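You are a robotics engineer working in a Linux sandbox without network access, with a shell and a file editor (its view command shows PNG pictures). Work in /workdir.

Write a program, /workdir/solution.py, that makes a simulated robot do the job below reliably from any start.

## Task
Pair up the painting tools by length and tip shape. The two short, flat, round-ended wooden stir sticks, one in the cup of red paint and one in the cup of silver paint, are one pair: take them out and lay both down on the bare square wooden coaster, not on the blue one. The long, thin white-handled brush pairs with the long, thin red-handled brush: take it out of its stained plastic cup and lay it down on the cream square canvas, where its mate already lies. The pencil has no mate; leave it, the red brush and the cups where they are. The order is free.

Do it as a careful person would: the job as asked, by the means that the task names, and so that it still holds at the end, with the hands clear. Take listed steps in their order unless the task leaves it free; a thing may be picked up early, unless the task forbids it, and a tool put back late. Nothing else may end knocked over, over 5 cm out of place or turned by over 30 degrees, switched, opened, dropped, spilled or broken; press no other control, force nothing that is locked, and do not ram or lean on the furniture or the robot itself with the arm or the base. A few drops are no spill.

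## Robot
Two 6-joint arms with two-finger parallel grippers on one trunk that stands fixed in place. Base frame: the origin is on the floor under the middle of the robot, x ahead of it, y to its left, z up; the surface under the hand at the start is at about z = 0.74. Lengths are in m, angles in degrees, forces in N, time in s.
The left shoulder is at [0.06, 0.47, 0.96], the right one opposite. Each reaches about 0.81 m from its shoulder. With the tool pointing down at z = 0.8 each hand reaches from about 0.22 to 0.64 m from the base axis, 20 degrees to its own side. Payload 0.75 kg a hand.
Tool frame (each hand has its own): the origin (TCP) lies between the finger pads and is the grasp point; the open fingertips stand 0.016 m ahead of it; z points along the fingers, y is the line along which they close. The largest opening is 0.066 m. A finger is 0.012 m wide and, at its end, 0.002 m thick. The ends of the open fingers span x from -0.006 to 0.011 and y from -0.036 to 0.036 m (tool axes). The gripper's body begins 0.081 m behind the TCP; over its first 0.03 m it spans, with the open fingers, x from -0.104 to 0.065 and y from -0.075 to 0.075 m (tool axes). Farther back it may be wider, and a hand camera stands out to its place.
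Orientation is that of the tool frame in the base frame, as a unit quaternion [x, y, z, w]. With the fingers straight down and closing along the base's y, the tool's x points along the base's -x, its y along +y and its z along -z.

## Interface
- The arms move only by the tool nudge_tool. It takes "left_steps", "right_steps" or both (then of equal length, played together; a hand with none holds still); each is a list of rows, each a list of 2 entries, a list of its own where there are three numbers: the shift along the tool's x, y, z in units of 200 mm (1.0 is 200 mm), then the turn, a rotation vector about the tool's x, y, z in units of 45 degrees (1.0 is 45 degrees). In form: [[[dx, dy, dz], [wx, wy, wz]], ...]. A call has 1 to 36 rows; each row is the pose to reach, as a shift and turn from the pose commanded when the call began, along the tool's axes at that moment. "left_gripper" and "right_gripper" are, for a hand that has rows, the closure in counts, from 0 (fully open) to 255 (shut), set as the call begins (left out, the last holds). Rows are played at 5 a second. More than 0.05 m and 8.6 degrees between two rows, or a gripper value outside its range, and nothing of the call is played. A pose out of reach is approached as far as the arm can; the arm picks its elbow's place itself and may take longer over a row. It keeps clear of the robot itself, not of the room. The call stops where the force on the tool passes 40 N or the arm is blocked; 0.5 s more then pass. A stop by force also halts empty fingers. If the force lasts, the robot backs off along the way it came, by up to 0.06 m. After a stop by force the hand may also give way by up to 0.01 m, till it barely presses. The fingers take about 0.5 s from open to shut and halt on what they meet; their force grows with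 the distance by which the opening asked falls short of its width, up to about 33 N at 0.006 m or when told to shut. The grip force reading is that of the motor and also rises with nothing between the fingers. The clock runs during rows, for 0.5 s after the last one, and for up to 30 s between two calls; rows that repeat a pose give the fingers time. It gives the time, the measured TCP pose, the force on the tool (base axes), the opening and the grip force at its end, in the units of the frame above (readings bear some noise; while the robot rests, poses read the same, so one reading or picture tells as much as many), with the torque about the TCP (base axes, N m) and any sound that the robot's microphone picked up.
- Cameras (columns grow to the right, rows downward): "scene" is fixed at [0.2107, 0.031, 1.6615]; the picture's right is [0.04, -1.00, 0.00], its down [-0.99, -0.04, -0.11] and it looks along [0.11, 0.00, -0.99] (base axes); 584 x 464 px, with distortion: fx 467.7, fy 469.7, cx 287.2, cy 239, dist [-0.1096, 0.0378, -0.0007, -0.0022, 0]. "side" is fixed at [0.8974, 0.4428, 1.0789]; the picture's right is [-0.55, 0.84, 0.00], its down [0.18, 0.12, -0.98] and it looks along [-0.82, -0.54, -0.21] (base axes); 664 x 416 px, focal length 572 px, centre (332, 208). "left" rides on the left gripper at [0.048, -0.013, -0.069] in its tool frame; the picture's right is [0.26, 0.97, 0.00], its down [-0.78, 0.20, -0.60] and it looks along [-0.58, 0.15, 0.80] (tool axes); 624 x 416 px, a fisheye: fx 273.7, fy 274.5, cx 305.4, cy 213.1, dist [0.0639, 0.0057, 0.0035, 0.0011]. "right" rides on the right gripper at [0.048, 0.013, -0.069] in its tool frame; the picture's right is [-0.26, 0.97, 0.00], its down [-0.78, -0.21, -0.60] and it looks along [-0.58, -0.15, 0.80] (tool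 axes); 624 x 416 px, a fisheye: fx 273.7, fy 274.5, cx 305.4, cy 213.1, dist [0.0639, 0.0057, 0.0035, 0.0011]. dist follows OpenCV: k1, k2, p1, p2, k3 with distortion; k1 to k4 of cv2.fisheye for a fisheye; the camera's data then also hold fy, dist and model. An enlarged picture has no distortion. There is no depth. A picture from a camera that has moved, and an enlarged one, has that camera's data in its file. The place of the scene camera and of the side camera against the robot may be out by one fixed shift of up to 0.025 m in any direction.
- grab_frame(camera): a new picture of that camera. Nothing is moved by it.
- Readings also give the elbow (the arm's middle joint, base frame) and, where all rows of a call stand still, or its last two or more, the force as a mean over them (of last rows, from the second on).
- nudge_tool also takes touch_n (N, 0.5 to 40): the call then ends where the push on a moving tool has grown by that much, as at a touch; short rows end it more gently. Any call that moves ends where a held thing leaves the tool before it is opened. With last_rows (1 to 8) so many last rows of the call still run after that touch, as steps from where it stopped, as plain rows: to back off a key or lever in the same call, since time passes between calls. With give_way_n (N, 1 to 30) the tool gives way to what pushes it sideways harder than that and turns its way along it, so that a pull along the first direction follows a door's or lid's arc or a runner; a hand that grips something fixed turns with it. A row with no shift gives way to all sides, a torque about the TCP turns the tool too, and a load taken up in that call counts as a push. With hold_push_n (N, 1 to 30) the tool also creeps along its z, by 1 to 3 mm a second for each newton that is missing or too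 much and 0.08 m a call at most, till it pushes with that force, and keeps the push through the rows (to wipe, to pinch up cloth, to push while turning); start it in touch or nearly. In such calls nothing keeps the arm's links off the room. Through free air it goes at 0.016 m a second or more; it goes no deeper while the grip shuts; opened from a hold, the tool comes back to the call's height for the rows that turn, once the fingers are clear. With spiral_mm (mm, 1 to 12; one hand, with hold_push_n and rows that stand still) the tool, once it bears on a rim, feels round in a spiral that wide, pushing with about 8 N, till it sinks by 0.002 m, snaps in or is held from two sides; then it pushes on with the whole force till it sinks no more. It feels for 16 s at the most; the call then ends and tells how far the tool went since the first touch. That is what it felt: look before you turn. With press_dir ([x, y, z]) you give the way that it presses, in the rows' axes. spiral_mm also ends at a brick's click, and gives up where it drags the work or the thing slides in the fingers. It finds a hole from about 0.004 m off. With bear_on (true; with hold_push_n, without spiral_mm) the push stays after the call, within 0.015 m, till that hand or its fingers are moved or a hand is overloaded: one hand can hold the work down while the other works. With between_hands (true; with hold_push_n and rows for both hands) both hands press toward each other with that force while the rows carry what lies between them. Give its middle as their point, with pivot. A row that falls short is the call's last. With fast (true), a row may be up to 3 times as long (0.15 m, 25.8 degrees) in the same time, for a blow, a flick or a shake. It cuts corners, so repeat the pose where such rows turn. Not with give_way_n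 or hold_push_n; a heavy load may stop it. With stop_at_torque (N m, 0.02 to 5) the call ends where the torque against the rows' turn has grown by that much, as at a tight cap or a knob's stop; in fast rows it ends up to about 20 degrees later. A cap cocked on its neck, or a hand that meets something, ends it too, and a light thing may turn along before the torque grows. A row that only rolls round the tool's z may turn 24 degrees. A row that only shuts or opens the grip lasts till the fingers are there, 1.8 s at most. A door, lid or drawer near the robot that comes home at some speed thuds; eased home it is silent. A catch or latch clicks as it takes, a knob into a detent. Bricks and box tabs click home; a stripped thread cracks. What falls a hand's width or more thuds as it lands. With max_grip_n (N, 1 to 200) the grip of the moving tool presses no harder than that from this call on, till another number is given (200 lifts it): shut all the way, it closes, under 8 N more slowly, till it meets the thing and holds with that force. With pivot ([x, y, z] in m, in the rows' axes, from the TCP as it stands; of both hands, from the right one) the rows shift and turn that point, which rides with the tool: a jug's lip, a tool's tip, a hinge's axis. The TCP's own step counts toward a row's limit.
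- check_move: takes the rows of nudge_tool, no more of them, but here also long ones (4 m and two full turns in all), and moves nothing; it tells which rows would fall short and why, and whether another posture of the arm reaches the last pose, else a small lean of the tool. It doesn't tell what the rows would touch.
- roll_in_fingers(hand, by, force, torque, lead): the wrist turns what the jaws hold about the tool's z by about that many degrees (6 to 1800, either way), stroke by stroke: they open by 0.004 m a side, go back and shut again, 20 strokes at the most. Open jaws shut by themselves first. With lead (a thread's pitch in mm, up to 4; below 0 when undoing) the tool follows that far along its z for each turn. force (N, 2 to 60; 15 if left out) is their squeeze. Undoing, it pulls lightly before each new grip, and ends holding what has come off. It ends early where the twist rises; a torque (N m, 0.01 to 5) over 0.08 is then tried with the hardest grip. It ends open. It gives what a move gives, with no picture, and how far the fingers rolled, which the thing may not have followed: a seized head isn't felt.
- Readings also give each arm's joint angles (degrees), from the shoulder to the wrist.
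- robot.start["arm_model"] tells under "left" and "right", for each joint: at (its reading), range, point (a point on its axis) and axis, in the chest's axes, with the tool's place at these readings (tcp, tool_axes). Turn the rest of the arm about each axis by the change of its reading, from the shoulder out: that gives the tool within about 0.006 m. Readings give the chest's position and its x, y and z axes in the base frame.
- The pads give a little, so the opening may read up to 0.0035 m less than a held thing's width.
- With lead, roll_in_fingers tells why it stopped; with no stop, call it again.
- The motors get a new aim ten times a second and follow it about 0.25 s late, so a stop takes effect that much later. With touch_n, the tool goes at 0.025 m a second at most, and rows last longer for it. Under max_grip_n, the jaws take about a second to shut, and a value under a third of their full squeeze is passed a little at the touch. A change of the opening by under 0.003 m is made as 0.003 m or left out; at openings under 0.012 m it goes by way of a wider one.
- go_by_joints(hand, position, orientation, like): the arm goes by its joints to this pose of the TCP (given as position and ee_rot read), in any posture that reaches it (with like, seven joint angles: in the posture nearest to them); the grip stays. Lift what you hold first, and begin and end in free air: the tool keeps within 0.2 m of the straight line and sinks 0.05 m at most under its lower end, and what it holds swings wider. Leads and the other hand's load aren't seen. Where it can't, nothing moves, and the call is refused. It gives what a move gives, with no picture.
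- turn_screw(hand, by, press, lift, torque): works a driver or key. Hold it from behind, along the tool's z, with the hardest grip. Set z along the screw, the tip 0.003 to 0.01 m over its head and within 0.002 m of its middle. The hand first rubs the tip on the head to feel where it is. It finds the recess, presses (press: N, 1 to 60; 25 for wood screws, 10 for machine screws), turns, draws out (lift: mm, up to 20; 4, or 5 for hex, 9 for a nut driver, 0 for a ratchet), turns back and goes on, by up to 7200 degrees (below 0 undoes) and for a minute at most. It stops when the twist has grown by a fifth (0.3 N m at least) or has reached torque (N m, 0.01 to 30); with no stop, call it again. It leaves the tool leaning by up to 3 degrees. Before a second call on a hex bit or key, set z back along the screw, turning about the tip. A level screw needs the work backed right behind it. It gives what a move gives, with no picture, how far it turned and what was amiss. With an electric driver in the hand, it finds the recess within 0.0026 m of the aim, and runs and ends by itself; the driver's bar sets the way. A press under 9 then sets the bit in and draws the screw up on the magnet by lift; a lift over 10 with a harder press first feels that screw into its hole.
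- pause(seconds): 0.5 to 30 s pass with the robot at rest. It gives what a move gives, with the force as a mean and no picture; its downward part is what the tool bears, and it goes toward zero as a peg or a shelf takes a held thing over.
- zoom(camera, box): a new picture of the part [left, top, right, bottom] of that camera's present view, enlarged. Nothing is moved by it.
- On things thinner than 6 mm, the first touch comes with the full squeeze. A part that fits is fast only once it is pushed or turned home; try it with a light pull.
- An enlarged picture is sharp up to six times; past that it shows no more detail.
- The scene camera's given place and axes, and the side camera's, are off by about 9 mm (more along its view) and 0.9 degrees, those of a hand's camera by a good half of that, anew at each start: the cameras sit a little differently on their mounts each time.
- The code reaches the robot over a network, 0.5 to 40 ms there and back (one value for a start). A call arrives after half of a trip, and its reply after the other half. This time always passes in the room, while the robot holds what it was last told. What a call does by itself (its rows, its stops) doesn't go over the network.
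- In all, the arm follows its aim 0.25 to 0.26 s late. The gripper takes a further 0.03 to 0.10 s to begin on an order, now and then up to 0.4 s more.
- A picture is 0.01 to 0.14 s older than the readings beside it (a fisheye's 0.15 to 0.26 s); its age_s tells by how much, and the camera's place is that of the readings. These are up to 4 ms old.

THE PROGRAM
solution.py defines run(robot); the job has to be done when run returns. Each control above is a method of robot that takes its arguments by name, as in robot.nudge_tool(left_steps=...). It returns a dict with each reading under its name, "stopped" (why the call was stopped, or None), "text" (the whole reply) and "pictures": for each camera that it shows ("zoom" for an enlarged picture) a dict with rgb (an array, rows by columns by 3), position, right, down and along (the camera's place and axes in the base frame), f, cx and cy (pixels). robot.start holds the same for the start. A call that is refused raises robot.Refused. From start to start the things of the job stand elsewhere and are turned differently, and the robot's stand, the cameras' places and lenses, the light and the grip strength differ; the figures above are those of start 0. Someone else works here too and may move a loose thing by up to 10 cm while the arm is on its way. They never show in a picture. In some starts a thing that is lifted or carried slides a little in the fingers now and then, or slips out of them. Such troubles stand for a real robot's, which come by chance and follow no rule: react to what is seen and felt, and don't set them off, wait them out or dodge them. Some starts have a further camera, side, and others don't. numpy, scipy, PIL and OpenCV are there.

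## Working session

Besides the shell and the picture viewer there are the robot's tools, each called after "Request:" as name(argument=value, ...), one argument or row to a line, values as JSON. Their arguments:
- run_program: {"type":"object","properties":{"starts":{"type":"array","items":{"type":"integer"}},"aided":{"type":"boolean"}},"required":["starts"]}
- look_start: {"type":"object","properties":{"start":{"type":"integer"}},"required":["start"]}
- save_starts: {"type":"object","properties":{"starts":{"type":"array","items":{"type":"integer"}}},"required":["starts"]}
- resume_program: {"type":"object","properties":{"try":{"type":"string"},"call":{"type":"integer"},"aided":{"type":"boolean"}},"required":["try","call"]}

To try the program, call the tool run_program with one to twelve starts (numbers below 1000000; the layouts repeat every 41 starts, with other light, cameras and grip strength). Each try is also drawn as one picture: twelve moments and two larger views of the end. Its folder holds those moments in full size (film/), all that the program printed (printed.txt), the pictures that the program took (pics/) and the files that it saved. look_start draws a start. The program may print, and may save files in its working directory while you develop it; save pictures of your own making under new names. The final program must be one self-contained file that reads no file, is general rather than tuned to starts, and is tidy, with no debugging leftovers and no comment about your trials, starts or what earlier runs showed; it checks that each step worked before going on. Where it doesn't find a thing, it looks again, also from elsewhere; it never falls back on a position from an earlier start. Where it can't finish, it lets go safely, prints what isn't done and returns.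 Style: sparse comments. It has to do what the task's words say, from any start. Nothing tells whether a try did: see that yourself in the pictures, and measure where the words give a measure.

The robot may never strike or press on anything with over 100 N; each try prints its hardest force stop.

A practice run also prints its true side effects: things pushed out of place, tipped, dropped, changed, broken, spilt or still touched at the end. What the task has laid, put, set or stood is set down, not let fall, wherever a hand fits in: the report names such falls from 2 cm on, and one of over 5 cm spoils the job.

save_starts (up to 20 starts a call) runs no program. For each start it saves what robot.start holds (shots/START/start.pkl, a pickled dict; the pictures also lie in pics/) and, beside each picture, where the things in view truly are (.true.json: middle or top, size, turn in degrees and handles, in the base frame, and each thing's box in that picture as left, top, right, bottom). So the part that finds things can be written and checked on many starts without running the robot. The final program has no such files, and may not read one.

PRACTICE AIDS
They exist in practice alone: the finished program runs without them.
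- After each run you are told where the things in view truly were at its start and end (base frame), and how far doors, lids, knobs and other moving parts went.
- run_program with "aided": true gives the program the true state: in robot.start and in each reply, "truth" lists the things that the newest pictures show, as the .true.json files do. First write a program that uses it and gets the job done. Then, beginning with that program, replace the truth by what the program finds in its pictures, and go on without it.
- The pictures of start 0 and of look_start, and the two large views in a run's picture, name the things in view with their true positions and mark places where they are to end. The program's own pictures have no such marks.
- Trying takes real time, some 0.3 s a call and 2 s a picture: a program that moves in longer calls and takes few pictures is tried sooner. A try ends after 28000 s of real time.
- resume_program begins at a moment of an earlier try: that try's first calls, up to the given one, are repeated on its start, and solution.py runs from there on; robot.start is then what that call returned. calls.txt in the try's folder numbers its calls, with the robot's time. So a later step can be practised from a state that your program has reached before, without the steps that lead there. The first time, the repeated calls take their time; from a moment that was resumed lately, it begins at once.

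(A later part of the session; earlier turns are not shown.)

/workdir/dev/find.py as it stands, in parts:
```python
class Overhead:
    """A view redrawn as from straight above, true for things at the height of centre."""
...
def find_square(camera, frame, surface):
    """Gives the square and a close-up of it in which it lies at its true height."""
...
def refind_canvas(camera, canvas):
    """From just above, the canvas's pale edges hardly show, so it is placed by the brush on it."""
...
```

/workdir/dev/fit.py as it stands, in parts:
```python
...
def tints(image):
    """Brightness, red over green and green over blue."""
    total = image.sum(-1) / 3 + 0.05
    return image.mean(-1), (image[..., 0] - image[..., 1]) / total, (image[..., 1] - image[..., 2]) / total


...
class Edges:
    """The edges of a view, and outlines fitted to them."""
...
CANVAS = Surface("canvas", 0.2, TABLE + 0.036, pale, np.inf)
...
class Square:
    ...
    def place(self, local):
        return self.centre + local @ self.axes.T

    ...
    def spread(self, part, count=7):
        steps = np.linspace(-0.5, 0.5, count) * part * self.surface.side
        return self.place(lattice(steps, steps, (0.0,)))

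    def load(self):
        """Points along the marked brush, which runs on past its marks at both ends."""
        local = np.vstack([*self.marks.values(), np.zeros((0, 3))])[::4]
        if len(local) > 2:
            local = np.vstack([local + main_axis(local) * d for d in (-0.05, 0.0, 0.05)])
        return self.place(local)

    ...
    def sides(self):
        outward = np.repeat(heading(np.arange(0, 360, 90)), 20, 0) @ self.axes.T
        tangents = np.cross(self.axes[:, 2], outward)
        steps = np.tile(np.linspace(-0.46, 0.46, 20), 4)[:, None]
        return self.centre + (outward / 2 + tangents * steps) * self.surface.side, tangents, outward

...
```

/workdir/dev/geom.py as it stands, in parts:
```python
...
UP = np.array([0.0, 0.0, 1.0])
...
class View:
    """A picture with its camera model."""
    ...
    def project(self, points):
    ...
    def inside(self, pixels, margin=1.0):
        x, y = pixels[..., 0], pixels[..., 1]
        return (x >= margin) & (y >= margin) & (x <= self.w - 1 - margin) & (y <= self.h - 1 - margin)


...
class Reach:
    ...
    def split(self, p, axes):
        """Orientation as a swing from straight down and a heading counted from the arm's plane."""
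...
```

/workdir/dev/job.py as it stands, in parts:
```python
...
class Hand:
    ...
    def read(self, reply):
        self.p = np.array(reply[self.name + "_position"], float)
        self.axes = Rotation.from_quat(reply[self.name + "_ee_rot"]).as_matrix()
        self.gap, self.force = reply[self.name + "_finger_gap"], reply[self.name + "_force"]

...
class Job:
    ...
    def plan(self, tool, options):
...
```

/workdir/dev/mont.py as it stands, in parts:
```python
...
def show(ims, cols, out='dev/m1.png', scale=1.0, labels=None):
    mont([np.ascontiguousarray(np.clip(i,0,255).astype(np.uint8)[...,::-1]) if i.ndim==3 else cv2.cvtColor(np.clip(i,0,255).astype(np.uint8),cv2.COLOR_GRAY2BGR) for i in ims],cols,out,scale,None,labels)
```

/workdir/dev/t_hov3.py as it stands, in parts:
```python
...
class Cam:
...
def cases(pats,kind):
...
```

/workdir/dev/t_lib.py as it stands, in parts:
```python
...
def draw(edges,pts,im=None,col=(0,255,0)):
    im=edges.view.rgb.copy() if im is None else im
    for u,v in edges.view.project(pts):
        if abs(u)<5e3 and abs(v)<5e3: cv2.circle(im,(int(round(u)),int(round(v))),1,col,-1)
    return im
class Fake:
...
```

View /workdir/dev/m1.png

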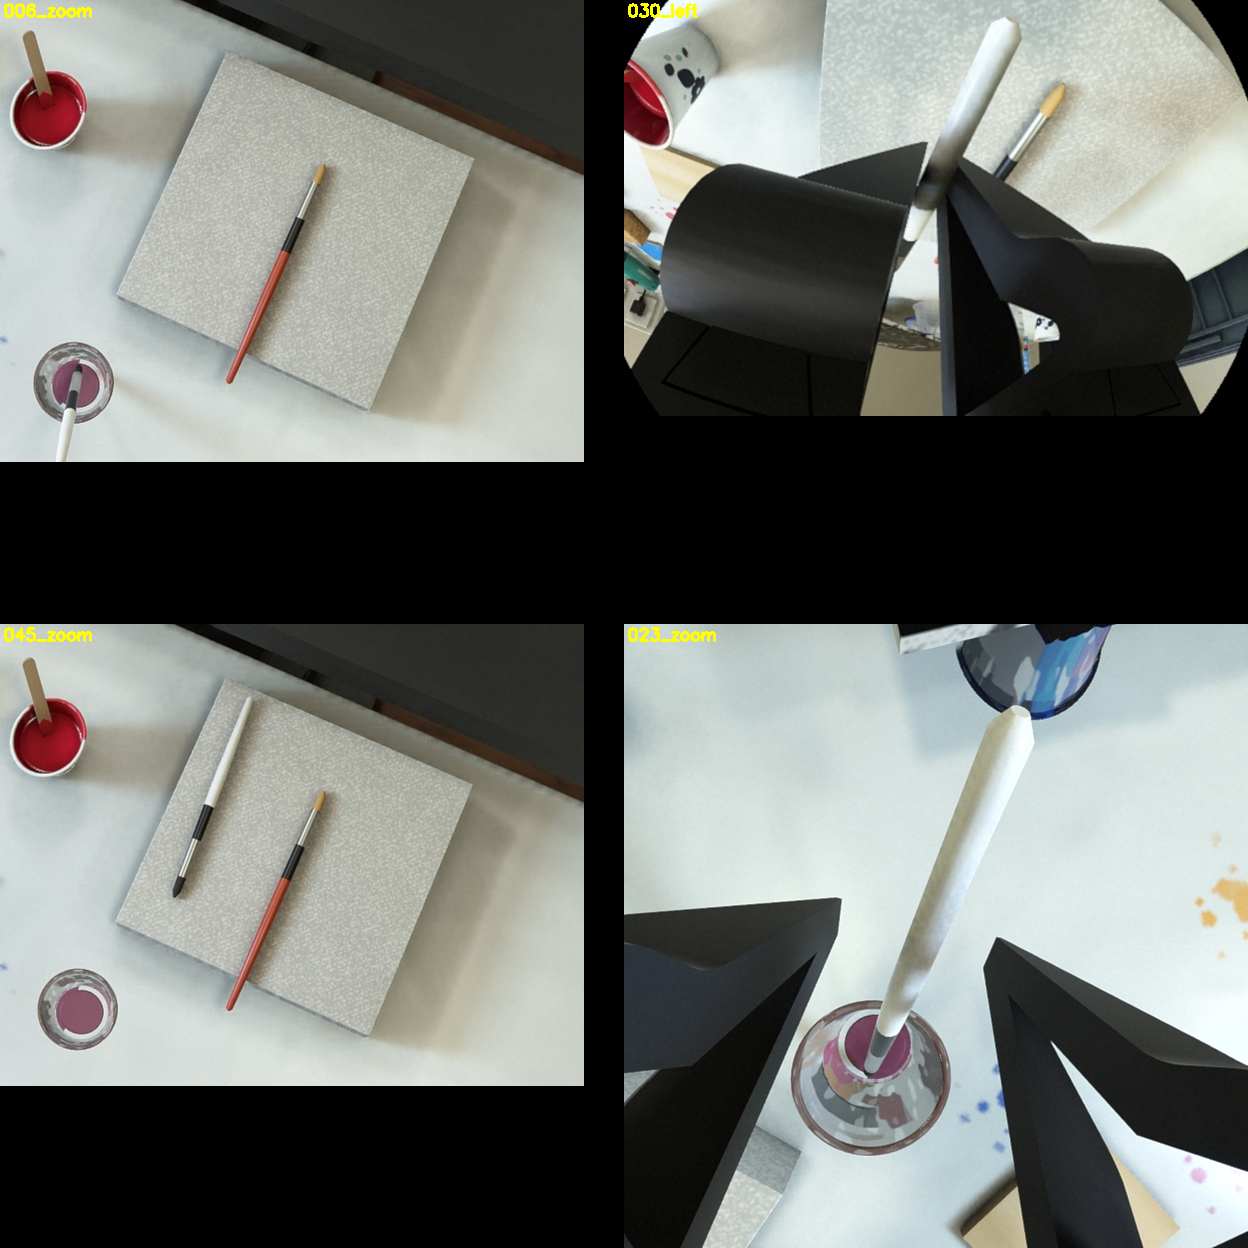

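```bash
cd /workdir && ls runs/048_start123 runs/045_start89; cat dev/dbg.py; cat dev/sm.py; grep -nE '^\s*(LOG|KEEP|SURVEY|TRUTH)\(' dev/{geom,fit,find,plan,job}.py | cut -c1-220; cat dev/t_lib.py
```

```text
runs/045_start89:
calls.txt
film
film.png
log.pkl
log.txt
pics
printed.txt
solution.py

runs/048_start123:
calls.txt
film
film.png
pics
printed.txt
solution.py


import pickle, time, os
np.set_printoptions(precision=3, suppress=True, linewidth=200)
_LOG, _KEPT, _TRUTH, _ROBOT = [], [], {}, []
_NAMES = {'white brush': 'art brush', 'silver stir stick': 'silver stir stick', 'red stir stick': 'red stir stick', 'wooden coaster': 'square coaster', 'canvas': 'stretched canvas'}


def LOG(*a):
    _LOG.append(' '.join(str(np.round(x, 4)) if isinstance(x, (float, np.floating)) else str(x) for x in a))


def KEEP(tag, hand):
    _KEPT[-1].update(tag=tag, hand=hand and hand.name, p=hand and hand.p, axes=hand and hand.axes, gap=hand and hand.gap, mount=hand and hand.camera.mount)


def SURVEY(job):
    L = job.layout
    for k, v in list(L.squares.items()) + list(L.rods.items()):
        c = v.centre if isinstance(v, Square) else v.middle
        t = _TRUTH.get(_NAMES[k.name])
        LOG('SEEN', k.name, c, round(bearing(v.axes[:, 0])), getattr(v, 'standing', ''), isinstance(v, Rod) and L.done(k), *(('err', (c - t['centre']) * 1e3, t['yaw'], t['tilt']) if t else ()))


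def TRUTH(tag, hand, hold):
    if _TRUTH and _NAMES[hold.tool.name] in _TRUTH:
        _ROBOT[0].grab_frame(camera='scene'); _KEPT.pop()
        t = _TRUTH[_NAMES[hold.tool.name]]; rod = hold.rod_in(hand.p, hand.axes)
        LOG('TRUTH', tag, t['centre'], t['yaw'], t['tilt'], t.get('foot_top_z'), 'exp', rod.middle, round(bearing(rod.axes[:, 0]) - 90), round(np.degrees(np.arccos(-rod.axes[2, 0]))), 'across', round(wrap(t['yaw'] - bearing(hand.axes[:, 1]), 180)))


class _Spy:
    def __init__(s, robot):
        s._r = robot; s.start = robot.start; s.Refused = robot.Refused; s.n = 0; s.read = robot.start
        if robot.start.get('time_s', 0) > 1 or 'arm_model' not in robot.start:
            s.start = dict(pickle.load(open('/workdir/shots/0/start.pkl', 'rb')), **robot.pause(seconds=0.5))
            s.start['pictures'] = {c: robot.grab_frame(camera=c)['pictures'][c] for c in ('scene', 'left', 'right')}
            init = Job.__init__
            def again(self, r):
                init(self, r); self.handled = set(TOOLS)
            Job.__init__ = again
    def __getattr__(s, name):
        def call(**kw):
            r = getattr(s._r, name)(**kw); s.n += 1
            for t in r.get('truth') or []: _TRUTH[t['name']] = t
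            if 'left_position' in r: s.read = r
            if r.get('stopped') or 'sound' in r.get('text', '') or 'short' in r.get('text', ''): _LOG.append('TEXT ' + ' | '.join(l for l in r['text'].split('\n') if not l.startswith(('left_', 'right_', 'chest', 'time_s')))[:600])
            for c, p in (r.get('pictures') or {}).items():
                _KEPT.append(dict(pic=p, cam=kw.get('camera'), zoom=name == 'zoom', n=s.n, tag='', truth=dict(_TRUTH), read={k: v for k, v in s.read.items() if k not in ('pictures', 'truth', 'text', 'arm_model')}))
                _LOG.append(f'  pic {len(_KEPT) - 1} call {s.n} {name} {kw}')
            return r
        return call


_run = run


def run(robot):
    try:
        _ROBOT.append(_Spy(robot))
        _run(_ROBOT[0])
    finally:
        open('log.txt', 'w').write('\n'.join(_LOG) + '\n')
        pickle.dump(_KEPT, open('log.pkl', 'wb'))
import sys,glob,re,os
nums=lambda l:[float(x) for x in re.findall(r'-?\d+\.?\d*(?:e-?\d+)?',l)]
for d in sorted(glob.glob('/workdir/runs/'+sys.argv[1]+'*'),key=lambda d:(d.split('_start')[0],int(d.split('start')[-1]))):
    if not os.path.exists(d+'/log.txt'): print(d,'no log'); continue
    t=open(d+'/log.txt').read(); L=t.split('\n'); ev=[]
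    for l in L:
        w=l.split()
        if l.startswith('PLAN') and not l.startswith('PLAN lay'):
            k=[i for i,x in enumerate(w) if x in('left','right')]
            ev.append('\n   '+w[1]+(' %s %s/%.0f/%s c%s'%(w[k[0]][0],w[k[0]+1],float(w[k[0]+2])*1e3,w[k[0]+3],w[-1][:4]) if k else ' NOPLAN(%s)'%w[-1]))
        if l.startswith('gripped'): n=nums(l); ev.append('g%.1f/%.0f/%.0f'%(n[0]*1e3,n[1]*1e3,n[3]*1e3))
        if l.startswith('refound'): ev.append('rf-' if 'None' in l else 'rf%.0f'%(nums(l)[0]**2+nums(l)[1]**2)**.5)
        if l.startswith('down'): ev.append('dn%.0f'%nums(l)[2])
        if l.startswith('DROP'): ev.append('DROP')
        if l.startswith('CRASH'): ev.append('CRASH')
        if l.startswith('TEXT') and ('stopped' in l or 'sound' in l): ev.append('['+l.split('|')[-1][:70]+']')
    out=' '.join(ev)
    print(d.split('/')[-1],'surv',t.count('SEEN wooden'),'frames',t.count("grab_frame {'camera': 'scene'}"),out if len(sys.argv)>2 else out.replace('\n  ',' |'))
dev/fit.py:365:    LOG('  rod', tool.name, x[:3] * 1e3, np.degrees(x[3:7]), share(support[:-RIM_POINTS] if rod.standing else support), share(support[-RIM_POINTS:]) if rod.standing else '', 'like', rod.moved(x).likeness(e
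dev/fit.py:368:    LOG('    ends', np.round([share(support[-14:-7]), share(support[-7:])], 2))
dev/find.py:72:    LOG('  square', square.surface.name, square.centre, x[:3] * 1e3, np.degrees(x[3:]), sides, edges.shows(square.surface.colour, square.moved(x).spread(0.8)))
dev/find.py:80:        LOG('  guess', surface.name, value, guess.centre)
dev/find.py:136:    LOG('  marks', top.points[cell] - canvas.centre, matched[cell], seen[cell])
dev/find.py:152:    LOG('  cups', [(round(float(v), 2), p[:2].round(3).tolist(), np.round(list(c.values()), 1).tolist()) for v, p, c in cups])
dev/find.py:191:    LOG('  lying?', tool.name, [(round(float(v), 2), p[:2].round(3).tolist(), int(a)) for v, p, a in guesses])
dev/find.py:230:        LOG('  candidate', rod.tool.name, rod.standing, rod.middle, round(bearing(rod.axes[:, 0])), round(np.degrees(np.arcsin(-rod.axes[2, 0]))), quality)
dev/find.py:312:            LOG('  mount', mount[:3] * 1e3, certainty)
dev/job.py:37:            LOG('  move', self.name, len(rows), self.p, (self.p - self.aim[0]) * 1e3, np.degrees(np.linalg.norm(turn_vector(self.axes.T @ self.aim[1]))), self.gap, reply[self.name + '_force'], reply['stoppe
dev/job.py:76:        LOG('  centre', error * 1e3)
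dev/job.py:191:        KEEP('survey', None)
dev/job.py:228:        SURVEY(self)
dev/job.py:240:        LOG('register', (measured - mapped) * 1e3, self.scene.shift * 1e3)
dev/job.py:262:        KEEP('sight ' + rod.tool.name, hand)
dev/job.py:316:        TRUTH('open', hand, hold)
dev/job.py:319:        TRUTH('closed', hand, hold)
dev/job.py:327:        LOG('gripped', hand.gap, hand.hold.station, hand.hold.angle, hand.hold.depth)
dev/job.py:347:        LOG('carry heights', np.round((np.array(heights) - hover[2]) * 1e3).astype(int))
dev/job.py:362:        LOG('down', (hand.p - p) * 1e3, plan.spot, plan.azimuth)
dev/job.py:363:        TRUTH('down', hand, hand.hold)
dev/job.py:373:            LOG('PLAN lay', tool.name, plan.spot, plan.azimuth, plan.dip, plan.cost)
dev/job.py:377:            KEEP('hover ' + tool.name, hand)
dev/job.py:378:            TRUTH('hover', hand, hand.hold)
dev/job.py:380:            LOG('refound', square and (square.centre - mapped.centre) * 1e3, turned)
dev/job.py:435:            LOG('PLAN', tool.name, len(options), *((plan.hand.name, plan.hold.angle, plan.hold.station, f'{plan.hold.skew}/{plan.hold.cant}/{plan.hold.gap}', plan.spot, plan.azimuth, plan.dip, plan.cost) i
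dev/job.py:468:        LOG('CRASH', __import__('traceback').format_exc())
import sys,pickle,time,glob; sys.path.insert(0,'dev')
import numpy as np
np.set_printoptions(precision=3,suppress=True,linewidth=200)
VERB=[True]
def LOG(*a):
    if VERB[0]: print(*[np.round(x,3) if isinstance(x,(float,np.floating)) else x for x in a])
def KEEP(*a): pass
for f in ('geom','fit','find'): exec(compile(open(f'dev/{f}.py').read(),f'dev/{f}.py','exec'))
from mont import show
def draw(edges,pts,im=None,col=(0,255,0)):
    im=edges.view.rgb.copy() if im is None else im
    for u,v in edges.view.project(pts):
        if abs(u)<5e3 and abs(v)<5e3: cv2.circle(im,(int(round(u)),int(round(v))),1,col,-1)
    return im
class Fake:
    doubt=1.0
    def __init__(s,pics): s.pics=pics
    def close_up(s,points,border):
        best=None
        for p in s.pics:
            v=View(p); px=v.project(points.mean(0)); d=np.linalg.norm(px-[v.w/2,v.h/2])/v.f[0]
            if best is None or d<best[0]: best=(d,v)
        s.last=Edges(best[1]); return s.last
```

```bash
cd /workdir && cat > dev/t_marks.py <<'E'
import glob,re,sys
import numpy as np
nums=lambda l:[float(x) for x in re.findall(r'-?\d+\.?\d*(?:e-?\d+)?',l)]
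rows=[]
for d in sorted(glob.glob('runs/0[34]*')):
    try: L=open(d+'/log.txt').read().split('\n')
    except: continue
    m=None; plan=None; cv=None; out=None
    for i,l in enumerate(L):
        if l.startswith('SEEN canvas'): cv=nums(l)[:4]
        if l.startswith('PLAN lay white'): plan=nums(l); pcv=cv
        if l.startswith('  marks') and m is None: m=nums(l)
        if l.startswith('SEEN white brush') and 'False True' in l and m and out is None:
            b=nums(l)[:4]
            az=np.radians(plan[3]); n=np.array([-np.sin(az),np.cos(az)]); t=np.array([np.cos(az),np.sin(az)])
            want=np.array(plan[:2])-pcv[:2]; got=np.array(b[:2])-cv[:2]
            out=((got-want)@n*1e3,(got-want)@t*1e3,want@n*1e3,got@n*1e3)
    if m and out: rows.append((d,m,out))
for d,m,o in rows:
    if abs(o[0])>8 or abs(o[1])>15 or len(sys.argv)>1: print(d,'refound',np.round(np.array(m[:2])*1e3),'matched %.2f seen %.2f'%tuple(m[3:5]),'err across %.0f along %.0f want %.0f got %.0f'%o)
E=np.array([o for _,_,o in rows]); print(len(rows),E[:,:2].std(0),np.abs(E[:,:2]).max(0))
E
python3 dev/t_marks.py
```

```text
runs/031_start135 refound [2. 6.] matched 0.94 seen 1.41 err across -3 along 47 want -46 got -49
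runs/031_start137 refound [-14. -26.] matched 0.27 seen 0.68 err across -41 along -23 want -31 got -72
runs/031_start206 refound [ 6. 10.] matched 0.53 seen 0.80 err across 24 along 12 want -63 got -39
runs/032_start106 refound [-8.  0.] matched 1.18 seen 1.59 err across -13 along -11 want 51 got 38
runs/032_start148 refound [-2.  8.] matched 1.20 seen 1.62 err across -20 along -7 want 62 got 42
runs/032_start87 refound [2. 2.] matched 0.19 seen 0.42 err across -16 along 15 want -25 got -41
runs/033_start105 refound [0. 0.] matched 0.98 seen 1.36 err across 8 along -5 want 30 got 39
runs/033_start111 refound [-12. -30.] matched 0.41 seen 0.90 err across -41 along -37 want -22 got -63
runs/033_start124 refound [2. 0.] matched 0.28 seen 0.52 err across 20 along 9 want -59 got -39
runs/033_start146 refound [ 4. -4.] matched 1.11 seen 1.59 err across 1 along -19 want 40 got 41
runs/033_start177 refound [-12.   8.] matched 1.14 seen 1.61 err across 27 along 1 want 13 got 40
runs/033_start192 refound [-4.  2.] matched 1.23 seen 1.82 err across 14 along -23 want 27 got 41
runs/033_start210 refound [-2.  4.] matched 0.50 seen 0.79 err across 28 along 5 want -70 got -42
runs/033_start65 refound [-2.  2.] matched 1.15 seen 1.59 err across 17 along -5 want 21 got 38
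runs/034_start134 refound [-10.   6.] matched 1.09 seen 1.53 err across -15 along 21 want 53 got 38
runs/034_start189 refound [66. 16.] matched 0.73 seen 1.08 err across 11 along -21 want -45 got -35
runs/034_start93 refound [4. 0.] matched 0.25 seen 0.40 err across -21 along 3 want -15 got -36
runs/035_start10 refound [-24.   0.] matched 0.61 seen 1.02 err across 6 along -36 want 40 got 45
runs/037_start82 refound [-8. 12.] matched 1.34 seen 1.86 err across -13 along 11 want 55 got 42
runs/043_start10 refound [-8. -4.] matched 0.86 seen 1.48 err across 13 along 2 want -53 got -40
runs/043_start14 refound [-14. -30.] matched 0.30 seen 0.80 err across -52 along -5 want -20 got -72
runs/043_start2 refound [-20.  10.] matched 0.37 seen 0.98 err across 30 along -18 want -54 got -25
runs/043_start27 refound [-4.  2.] matched 0.64 seen 0.99 err across -0 along -22 want -43 got -43
runs/043_start82 refound [-6. 12.] matched 1.32 seen 1.84 err across -9 along 22 want 54 got 45
runs/044_start14 refound [-18. -28.] matched 0.29 seen 0.80 err across -43 along -13 want -19 got -62
runs/044_start19 refound [-12. -26.] matched 0.31 seen 0.74 err across -37 along -29 want -31 got -68
runs/044_start23 refound [ 2. -4.] matched 0.88 seen 1.25 err across 25 along 16 want 19 got 43
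runs/044_start27 refound [-4.  0.] matched 0.66 seen 1.00 err across -2 along -21 want -43 got -45
runs/044_start5 refound [4. 2.] matched 0.21 seen 0.35 err across -17 along 6 want -19 got -36
runs/044_start55 refound [12. -2.] matched 0.27 seen 0.53 err across -15 along -18 want -24 got -38
runs/044_start68 refound [-4.  8.] matched 0.69 seen 1.00 err across 11 along -8 want -50 got -38
runs/045_start90 refound [-4.  0.] matched 0.70 seen 1.10 err across -9 along 1 want 45 got 36
runs/045_start91 refound [-10.   8.] matched 1.19 seen 1.73 err across -10 along -16 want 47 got 37
runs/045_start92 refound [-12. -22.] matched 0.30 seen 0.80 err across -28 along -30 want -30 got -58
runs/045_start94 refound [0. 2.] matched 0.33 seen 0.61 err across 33 along 3 want -71 got -38
runs/045_start95 refound [-6.  4.] matched 1.38 seen 1.92 err across 30 along -11 want 9 got 39
runs/045_start97 refound [6. 4.] matched 0.22 seen 0.42 err across 8 along 11 want -52 got -44
runs/045_start99 refound [-4.  6.] matched 1.31 seen 1.79 err across 10 along -28 want 26 got 36
runs/046_start92 refound [-12. -24.] matched 0.28 seen 0.74 err across -31 along -31 want -30 got -61
runs/046_start97 refound [6. 4.] matched 0.24 seen 0.45 err across 10 along 10 want -53 got -44
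runs/047_start2 refound [-10.  12.] matched 1.13 seen 1.64 err across -24 along 4 want 60 got 36
runs/047_start23 refound [ 2. -2.] matched 0.86 seen 1.20 err across 23 along 16 want 18 got 41
runs/047_start3 refound [ -4. -10.] matched 0.72 seen 1.14 err across 14 along 19 want 21 got 35
runs/047_start49 refound [18. -2.] matched 1.20 seen 1.99 err across 13 along -2 want -53 got -41
runs/047_start8 refound [ 0. -6.] matched 0.93 seen 1.37 err across -13 along -0 want 50 got 37
67 [18.26187824 15.56228922] [51.77604308 47.19804884]
```

Request:
save_starts(
  starts=[123],
)

```text
shots/123: start.pkl, pics/000_scene.true.json, pics/000_right.true.json, pics/000_left.true.json, pics/000_side.true.json
```

```bash
cd /workdir && sed -n 115,142p dev/find.py; grep -nE "marks|hover white|refound|PLAN lay white|SEEN canvas|register" runs/045_start92/log.txt | cut -c1-200; cat dev/t_hov4.py | head -50
```

```text
    return Square(COASTER, p + level @ (fitted.centre - p), level @ fitted.axes, coaster.marks), level


def find_marks(edges, canvas):
    """The red and the black parts of the brush that lies on the canvas, in the canvas's axes."""
    top = Overhead(edges, canvas.centre + UP * 0.004, 0.14, 0.002)
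    over = (top.seen > 0) & canvas.covers(top.points, -0.008)
    return {colour: canvas.local(top.points[over & (colour(top.image) > 0.6)]) for colour in (reddish, sooty)}


def refind_canvas(camera, canvas):
    """From just above, the canvas's pale edges hardly show, so it is placed by the brush on it."""
    top = Overhead(camera.frame(), canvas.centre + UP * 0.004, 0.17, 0.002)
    matched = seen = np.zeros_like(top.seen)
    for colour, local in canvas.marks.items():
        if len(local):
            field = cv2.dilate(colour(top.image), np.ones((3, 3), np.uint8))
            matched = matched + top.mean(field - 0.7 * ndimage.uniform_filter(field, 15), local @ canvas.axes.T)
            seen = seen + top.mean(top.seen, local @ canvas.axes.T)
    distance = np.linalg.norm(top.points - canvas.centre, axis=2)
    cell = np.unravel_index(np.argmax(matched - 0.25 * seen - 2.0 * distance), distance.shape)
    LOG('  marks', top.points[cell] - canvas.centre, matched[cell], seen[cell])
    if matched[cell] < max(0.12, 0.3 * seen[cell]):
        return None, None
    return Square(CANVAS, top.points[cell] - UP * 0.004, canvas.axes, canvas.marks), np.eye(3)


def find_cups(frame):
23:SEEN canvas [0.304 0.245 0.776] 1  False
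33:register [ 8.135 11.489  3.842] [ 8.135 11.489  0.   ]
46:PLAN lay white brush [0.318 0.217 0.776] 8.6404 0.0 0.7069
51:  marks [-0.012 -0.022  0.004] 0.2987 0.7971
52:refound [-12. -22.   0.] 0.0
53:register [-12. -22.   0.] [ -3.865 -10.511   0.   ]
88:SEEN canvas [0.3   0.237 0.776] 0  False
98:register [  6.75   30.834 -10.436] [ 2.884 20.323  0.   ]
134:refound [  1.093 -10.194   1.315] -1.5387
135:register [  1.093 -10.194   1.315] [ 3.977 10.129  0.   ]
170:SEEN canvas [0.308 0.257 0.776] 0  False
178:register [  6.848   8.933 -10.173] [10.825 19.062  0.   ]
227:refound [-12.548  -7.158   1.115] -4.7423
228:register [-12.548  -7.158   1.115] [-1.723 11.904  0.   ]
264:SEEN canvas [0.302 0.259 0.776] 0  False
exec(open('dev/t_hov3.py').read().split("if __name__")[0])
rows=[]
for d,pic,k,square,old in cases(sys.argv[1:],COASTER):
    cam=Cam(k); new,level=refind_coaster(cam,square)
    n=None if new is None else (new.centre-square.centre)*1e3
    r=None
    if new is not None:
        back=lambda P:k['p']+(P-k['p'])@level
        inner=back(new.spread(0.8,11)); r=(round(cam.e.shows(tan,inner),2),round(cam.e.roughness(tan,inner),3)); rows.append(r)
    if n is None or old is None or np.linalg.norm(n-old)>5: print(d,pic,old if old is None else old.round(),n if n is None else n.round(),r)
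rows=np.array(rows); print(len(rows),np.sort(rows[:,0])[:6],np.sort(rows[:,1])[-6:])
```

```bash
cd /workdir && cat dev/t_hov3.py; cat dev/mont.py
```

```text
exec(open('dev/t_plan.py').read())
VERB[0]=False
class H: pass
class Cam:
    doubt=4.0
    def __init__(s,k):
        s.hand=H(); s.hand.p=k['p']; v=View(k['pic']); m=k['mount']
        v.origin=v.origin+k['axes']@m[:3]; v.axes=turn(k['axes']@m[3:])@v.axes
        s.e=Edges(v,finger_mask(v,k['p'],k['axes'],k['gap']))
    def frame(s): return s.e
def cases(pats,kind):
    for d in sorted(sum([glob.glob('runs/'+p+'*') for p in pats],[])):
        L=pickle.load(open(d+'/log.pkl','rb')); shift=np.zeros(3); sq={}; pic=sv=None
        for l in open(d+'/log.txt'):
            if l.startswith('  pic'):
                i=int(l.split()[1])
                if 'scene' not in l: pic=i
                if L[i]['tag']=='survey' and L[i]['cam']=='scene': sv=(i,shift)
            if l.startswith('register'):
                new=np.array(nums(l)[3:6])/1e3; sq={k:(c+new-shift,a) for k,(c,a) in sq.items()}; shift=new
            for s in (COASTER,CANVAS):
                if l.startswith('SEEN '+s.name): x=nums(l); sq[s]=(np.array(x[:3]),x[3])
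            if l.startswith('refound') and (CANVAS if 'brush' in L[pic]['tag'] else COASTER) is kind:
                c,a=sq[kind]; square=Square(kind,c,turn(UP*np.radians(a)))
                if kind is CANVAS:
                    VB=VERB[0]; VERB[0]=False
                    f=find_square(Fake([x['pic'] for x in L[sv[0]+1:sv[0]+5] if x['zoom']]),Edges(View(L[sv[0]]['pic'])),CANVAS)[0]
                    square=Square(kind,c,f.axes,f.marks); VERB[0]=VB
                yield d[5:],pic,L[pic],square,(None if 'None' in l else np.array(nums(l)[:3]))
if __name__=='__main__':
    kind=COASTER if sys.argv[1]=='co' else CANVAS; ims=[]; lab=[]
    for d,pic,k,square,old in cases(sys.argv[2:],kind):
        cam=Cam(k); new,level=(refind_coaster if kind is COASTER else refind_canvas)(cam,square)
        n=None if new is None else (new.centre-square.centre)*1e3
        if n is None or old is None or np.linalg.norm(n-old)>5:
            print(d,pic,old if old is None else old.round(),n if n is None else n.round(),None if n is None else np.degrees(turn_vector(level)).round(1))
            im=draw(cam.e,square.sides()[0],None,(255,0,0))
            if new is not None:
                back=lambda P:k['p']+(P-k['p'])@level
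                im=draw(cam.e,back(np.vstack([new.sides()[0]]+[new.place(m[::6]) for m in new.marks.values()])),im)
            ims.append(im[:300,60:560]); lab.append(f'{d[9:]}:{pic}')
        else: print('.',end='')
    if ims: show(ims[:12],3,scale=0.9,labels=lab)
import cv2, numpy as np, sys
def mont(files, cols, out, scale=1.0, crop=None, labels=None):
    ims=[]
    for i,f in enumerate(files):
        im=cv2.imread(f) if isinstance(f,str) else f
        if crop: im=im[crop[1]:crop[3],crop[0]:crop[2]]
        im=cv2.resize(im,None,fx=scale,fy=scale,interpolation=cv2.INTER_CUBIC if scale>1 else cv2.INTER_AREA)
        if labels: cv2.putText(im,str(labels[i]),(3,16),0,0.55,(0,255,255),2)
        ims.append(im)
    h=max(i.shape[0] for i in ims); w=max(i.shape[1] for i in ims)
    rows=(len(ims)+cols-1)//cols
    M=np.zeros((rows*h,cols*w,3),np.uint8)
    for i,im in enumerate(ims):
        r,c=divmod(i,cols); M[r*h:r*h+im.shape[0],c*w:c*w+im.shape[1]]=im
    cv2.imwrite(out,M)
def show(ims, cols, out='dev/m1.png', scale=1.0, labels=None):
    mont([np.ascontiguousarray(np.clip(i,0,255).astype(np.uint8)[...,::-1]) if i.ndim==3 else cv2.cvtColor(np.clip(i,0,255).astype(np.uint8),cv2.COLOR_GRAY2BGR) for i in ims],cols,out,scale,None,labels)
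```

```bash
cd /workdir && cat > dev/t_mk2.py <<'E'
exec(open('dev/t_hov3.py').read().split("if __name__")[0])
ims=[];lab=[]
for d,pic,k,square,old in cases(sys.argv[1:],CANVAS):
    cam=Cam(k); new,level=refind_canvas(cam,square)
    n=None if new is None else (new.centre-square.centre)*1e3
    print(d,pic,n)
    im=cam.e.view.rgb.copy()
    im[cam.e.hidden>0]=im[cam.e.hidden>0]*0.6+[0,0,90]
    im=draw(cam.e,np.vstack([square.sides()[0]]+[square.place(m[::6]) for m in square.marks.values()]),im,(255,0,0))
    if new is not None: im=draw(cam.e,np.vstack([new.sides()[0]]+[new.place(m[::6]) for m in new.marks.values()]),im)
    ims.append(im); lab.append(d)
show(ims[:6],2,scale=1.0,labels=lab)
E
python3 dev/t_mk2.py 045_start92 043_start14 044_start19 033_start111 031_start137 043_start2
```

```text
Traceback (most recent call last):
  File "/workdir/dev/t_mk2.py", line 3, in <module>
    for d,pic,k,square,old in cases(sys.argv[1:],CANVAS):
                              ~~~~~^^^^^^^^^^^^^^^^^^^^^
  File "<string>", line 28, in cases
AttributeError: 'NoneType' object has no attribute 'axes'
```

View /workdir/dev/m1.png

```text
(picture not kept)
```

```bash
cd /workdir && python3 - <<'E'
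s=open('dev/t_hov3.py').read()
s=s.replace("""f=find_square(Fake([x['pic'] for x in L[sv[0]+1:sv[0]+5] if x['zoom']]),Edges(View(L[sv[0]]['pic'])),CANVAS)[0]
""","""f=find_square(Fake([x['pic'] for x in L[sv[0]+1:sv[0]+9] if x['zoom'] and x['cam']=='scene' and x['pic']['f']<1700]),Edges(View(L[sv[0]]['pic'])),CANVAS)[0]
                    if f is None: print('skip',d); continue
""")
open('dev/t_hov3.py','w').write(s)
E
python3 dev/t_mk2.py 045_start92 043_start14 044_start19 033_start111 031_start137 043_start2 044_start14; sed -n 1,14p runs/045_start92/log.txt | cut -c1-200
```

```text
skip runs/031_start137
033_start111 10 [-10. -30.   0.]
  move right 17 [ 0.268 -0.579  1.047] [-2.1  0.6 -3.1] 1.5071 0.0659 [-8.2, 6.2, -4.8] None 4.0
  move left 12 [0.266 0.578 1.046] [-4.1 -2.1 -4.2] 0.8183 0.0659 [-9.8, -6.0, -6.3] None 6.9
  pic 0 call 3 grab_frame {'camera': 'scene'}
  cups [(0.74, [0.328, -0.12], [0.0, 1.0, 0.0]), (0.73, [0.302, 0.042], [0.0, 0.0, 1.0]), (0.64, [0.473, 0.143], [0.8, 0.2, 0.0]), (0.36, [0.695, -0.298], [0.0, 0.0, 0.0]), (0.34, [0.532, 0.345], [0.0
  guess wooden coaster 1.323 [ 0.492 -0.02   0.746]
  pic 1 call 4 zoom {'camera': 'scene', 'box': [176, 306, 289, 418]}
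  square wooden coaster [ 0.492 -0.02   0.746] [1.711 0.947 5.133] [ 0.17  -0.392 -0.001] [0.989 0.986 0.986 0.988] 1.0
  guess wooden coaster 0.7331 [ 0.603 -0.225  0.746]
  guess canvas 1.308 [0.302 0.242 0.776]
  pic 2 call 5 zoom {'camera': 'scene', 'box': [308, 206, 468, 367]}
  square canvas [0.302 0.242 0.776] [3.542 0.693 8.472] [0.147 0.112 0.507] [0.975 0.997 0.994 0.998] 0.9184
  guess canvas 0.9518 [0.302 0.338 0.776]
  pic 3 call 6 zoom {'camera': 'scene', 'box': [278, 314, 377, 413]}
  rod white brush [4.695 2.33  5.951] [  -0.229   -0.016 -159.943    0.   ] 0.9254 0.7325 like 0.9682Traceback (most recent call last):
  File "/workdir/dev/t_mk2.py", line 3, in <module>
    for d,pic,k,square,old in cases(sys.argv[1:],CANVAS):
                              ~~~~~^^^^^^^^^^^^^^^^^^^^^
  File "<string>", line 27, in cases
  File "dev/find.py", line 83, in find_square
    edges = camera.close_up(guess.spread(1.0, 2), 0.035)
  File "<string>", line 23, in close_up
TypeError: 'NoneType' object is not subscriptable
```

```bash
cd /workdir && python3 - <<'E'
s=open('dev/t_hov3.py').read()
a=s.index("f=find_square(Fake("); b=s.index("                    if f is None")
s=s[:a]+"""zs=[x['pic'] for x in L[sv[0]+1:sv[0]+9] if x['zoom'] and x['cam']=='scene']
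                    zs=[z for z in zs if View(z).inside(View(z).project(square.spread(1.0,2)-sv[1]*0),-25).all()]
                    f=find_square(Fake(zs),Edges(View(L[sv[0]]['pic'])),CANVAS)[0] if zs else None
"""+s[b:]
open('dev/t_hov3.py','w').write(s)
E
python3 dev/t_mk2.py 045_start92 043_start14 044_start19 033_start111 031_start137 043_start2 044_start14
```

```text
skip runs/031_start137
033_start111 10 [-10. -30.   0.]
043_start14 10 [8. 4. 0.]
043_start2 10 [-20.  10.   0.]
043_start27 11 [-4.  0.  0.]
044_start14 11 [-20. -28.   0.]
044_start19 10 [-12. -26.   0.]
045_start92 10 [ -8. -22.   0.]
```

View /workdir/dev/m1.png

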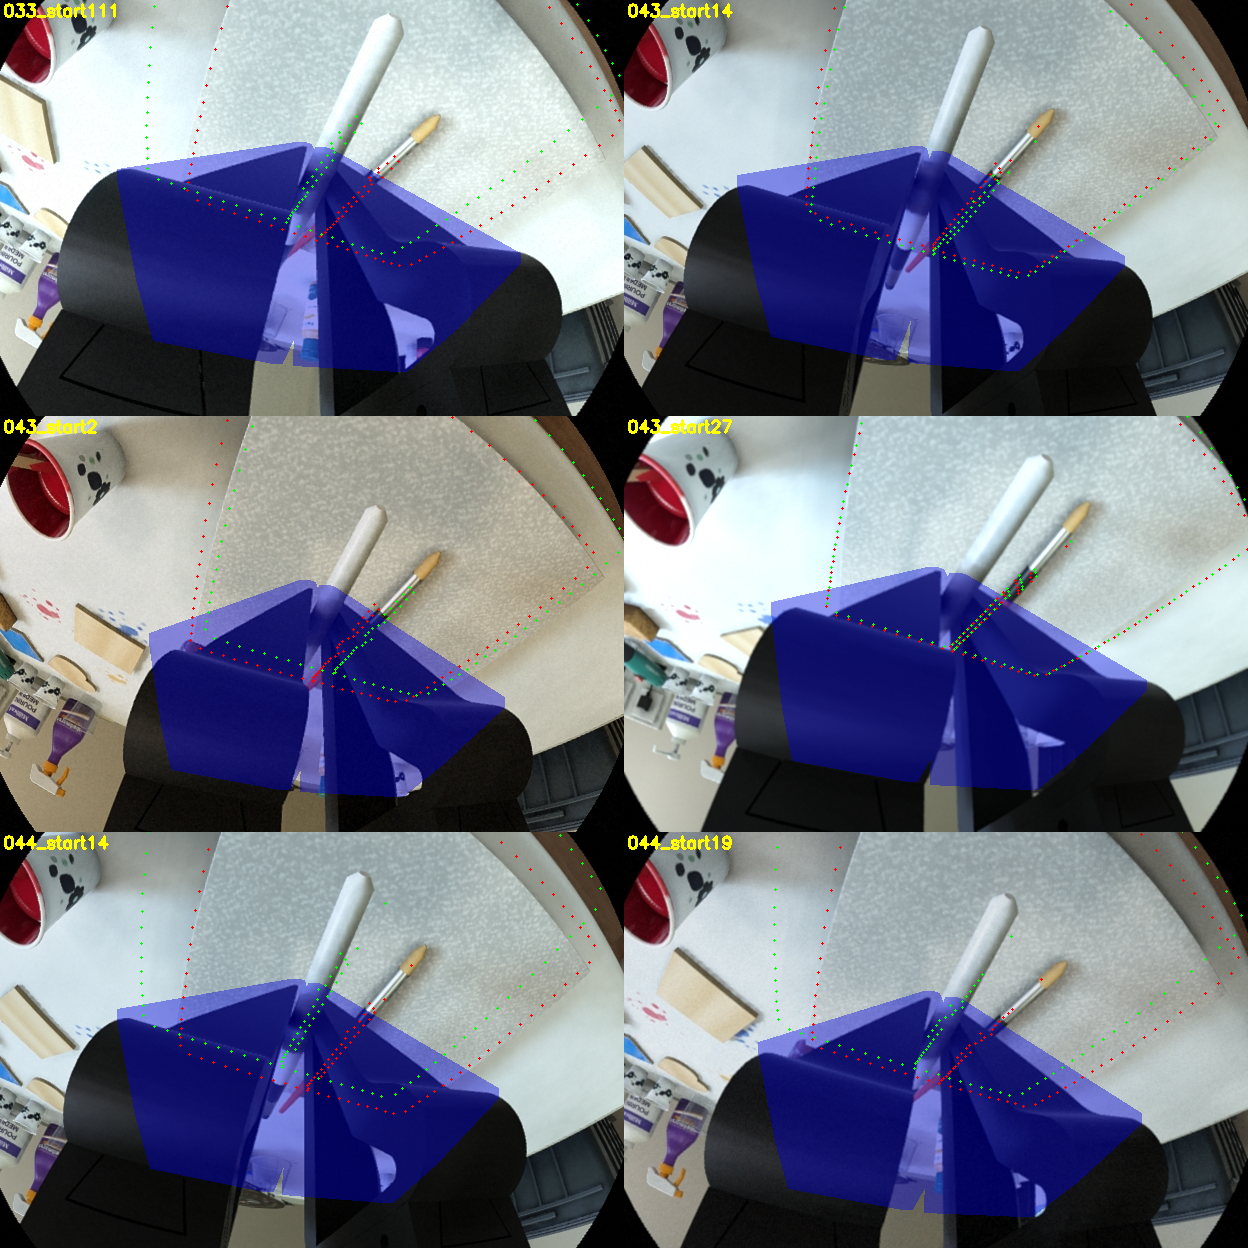

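```bash
cd /workdir && cat > dev/t_gold.py <<'E'
exec(open('dev/t_hov3.py').read().split("if __name__")[0])
C=[]
for d,pic,k,square,old in cases(sys.argv[1:],CANVAS):
    L=pickle.load(open('runs/'+d+'/log.pkl','rb'))
    g=[nums(l) for l in open('runs/'+d+'/log.txt').read().split(f'  pic {pic} call')[0].split('\n') if l.startswith('gripped')][-1]
    i=max(j for j in range(pic) if L[j]['tag']=='survey' and L[j]['cam']=='scene')
    zs=[x['pic'] for x in L[i+1:i+9] if x['zoom'] and x['cam']=='scene']
    zs=[z for z in zs if View(z).inside(View(z).project(square.spread(1.0,2)),-25).all()]
    f,e=find_square(Fake(zs),Edges(View(L[i]['pic'])),CANVAS)
    v=e.view; v.rgb=v.rgb.astype(np.uint8)
    C.append(dict(d=d,pic=pic,k={a:k[a] for a in ('pic','p','axes','gap','mount')},centre=square.centre,axes=square.axes,old=old,g=g,view=v.__dict__,fc=f.centre))
pickle.dump(C,open('dev/canvas_cases.pkl','wb')); print(len(C))
E
time python3 dev/t_gold.py 031 032 033 034 035 036 037 04[0-7] 2>&1 | tail -12; cat dev/t_plan.py | head -20
```

```text
skip runs/031_start137
skip runs/032_start137
skip runs/032_start206
skip runs/033_start206
skip runs/034_start134
Traceback (most recent call last):
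  File "/workdir/dev/t_gold.py", line 3, in <module>
    for d,pic,k,square,old in cases(sys.argv[1:],CANVAS):
                              ~~~~~^^^^^^^^^^^^^^^^^^^^^
  File "<string>", line 13, in cases
FileNotFoundError: [Errno 2] No such file or directory: 'runs/036_start66/log.pkl'
exec(open('dev/t_lib.py').read())
import re
def SURVEY(*a): pass
def TRUTH(*a): pass
for f in ('plan','job'): exec(compile(open(f'dev/{f}.py').read(),f'dev/{f}.py','exec'))
nums=lambda l:[float(x) for x in re.findall(r'-?\d+\.?\d*(?:e-?\d+)?',l)]
class R0:
    class Refused(Exception): pass
    start=pickle.load(open('shots/0/start.pkl','rb'))
def job_at(run,nth):
    """The job as it stood after its nth survey."""
    L=pickle.load(open(f'runs/{run}/log.pkl','rb')); lines=open(f'runs/{run}/log.txt').read().split('\n')
    job=Job(R0); n=-1; shift=np.zeros(3); pic=None; seen=[]; cups={}
    for l in lines:
        if l.startswith('SEEN wooden'):
            n+=1
            if n>nth: break
            sh,pc,seen=shift,pic,[]
        if l.startswith('register'): shift=np.array(nums(l)[3:6])/1e3
        if l.startswith('  pic') and 'grab_frame' in l and 'scene' in l: pic=int(l.split()[1])
real	1m2.380s
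user	1m1.042s
sys	0m1.699s
```

```bash
cd /workdir && time python3 dev/t_gold.py 031 032 033 034 035 037 04[0-7] 2>&1 | tail -12
```

```text
skip runs/031_start137
skip runs/032_start137
skip runs/032_start206
skip runs/033_start206
skip runs/034_start134
Traceback (most recent call last):
  File "/workdir/dev/t_gold.py", line 5, in <module>
    g=[nums(l) for l in open('runs/'+d+'/log.txt').read().split(f'  pic {pic} call')[0].split('\n') if l.startswith('gripped')][-1]
      ~~~~~~~~~~~~~~~~~~~~~~~~~~~~~~~~~~~~~~~~~~~~~~~~~~~~~~~~~~~~~~~~~~~~~~~~~~~~~~~~~~~~~~~~~~~~~~~~~~~~~~~~~~~~~~~~~~~~~~~~~^^^^
IndexError: list index out of range
real	0m59.559s
user	0m58.642s
sys	0m1.272s
```

```bash
cd /workdir && python3 - <<'E'
s=open('dev/t_gold.py').read()
s=s.replace("if l.startswith('gripped')][-1]\n","if l.startswith('gripped')]\n    if not g: continue\n    g=g[-1]\n")
s=s.replace("    v=e.view;","    if f is None: continue\n    v=e.view;").replace("    f,e=find","    if not zs: continue\n    f,e=find")
open('dev/t_gold.py','w').write(s)
E
time python3 dev/t_gold.py 031 032 033 034 035 037 04[0-7] 2>&1 | tail -4
```

```text
    for d,pic,k,square,old in cases(sys.argv[1:],CANVAS):
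                              ~~~~~^^^^^^^^^^^^^^^^^^^^^
  File "<string>", line 13, in cases
FileNotFoundError: [Errno 2] No such file or directory: 'runs/042_start82/log.pkl'
real	1m2.222s
user	1m1.224s
sys	0m1.246s
```

```bash
cd /workdir && sed -i "s|        L=pickle.load(open(d+'/log.pkl','rb')); shift|        if not glob.glob(d+'/log.pkl'): continue\n        L=pickle.load(open(d+'/log.pkl','rb')); shift|" dev/t_hov3.py && time python3 dev/t_gold.py 031 032 033 034 035 037 04[0-7] 2>&1 | tail -4
```

```text
skip runs/032_start206
skip runs/033_start206
skip runs/034_start134
61
real	1m55.483s
user	1m54.313s
sys	0m1.686s
```

```bash
cd /workdir && cat > dev/t_gold2.py <<'E'
exec(open('dev/t_hov3.py').read().split("if __name__")[0])
C=pickle.load(open('dev/canvas_cases.pkl','rb'))
ims=[];lab=[]
for c in C[::6]:
    v=View.__new__(View); v.__dict__.update(c['view']); v.rgb=v.rgb.astype(np.float32)
    e=Edges(v); top=Overhead(e,c['fc']+UP*0.004,0.12,0.002)
    l,r,y=tints(top.image)
    cam=Cam(c['k']); t2=Overhead(cam.e,c['centre']+UP*0.004,0.12,0.002); l2,r2,y2=tints(t2.image)
    row=np.hstack([top.image*200,np.dstack([y*500]*3),t2.image*200*t2.seen[...,None],np.dstack([y2*500*t2.seen]*3)])
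    ims.append(row); lab.append(c['d'])
show(ims[:10],2,scale=1.3,labels=lab)
E
python3 dev/t_gold2.py
```

```text
(no output)
```

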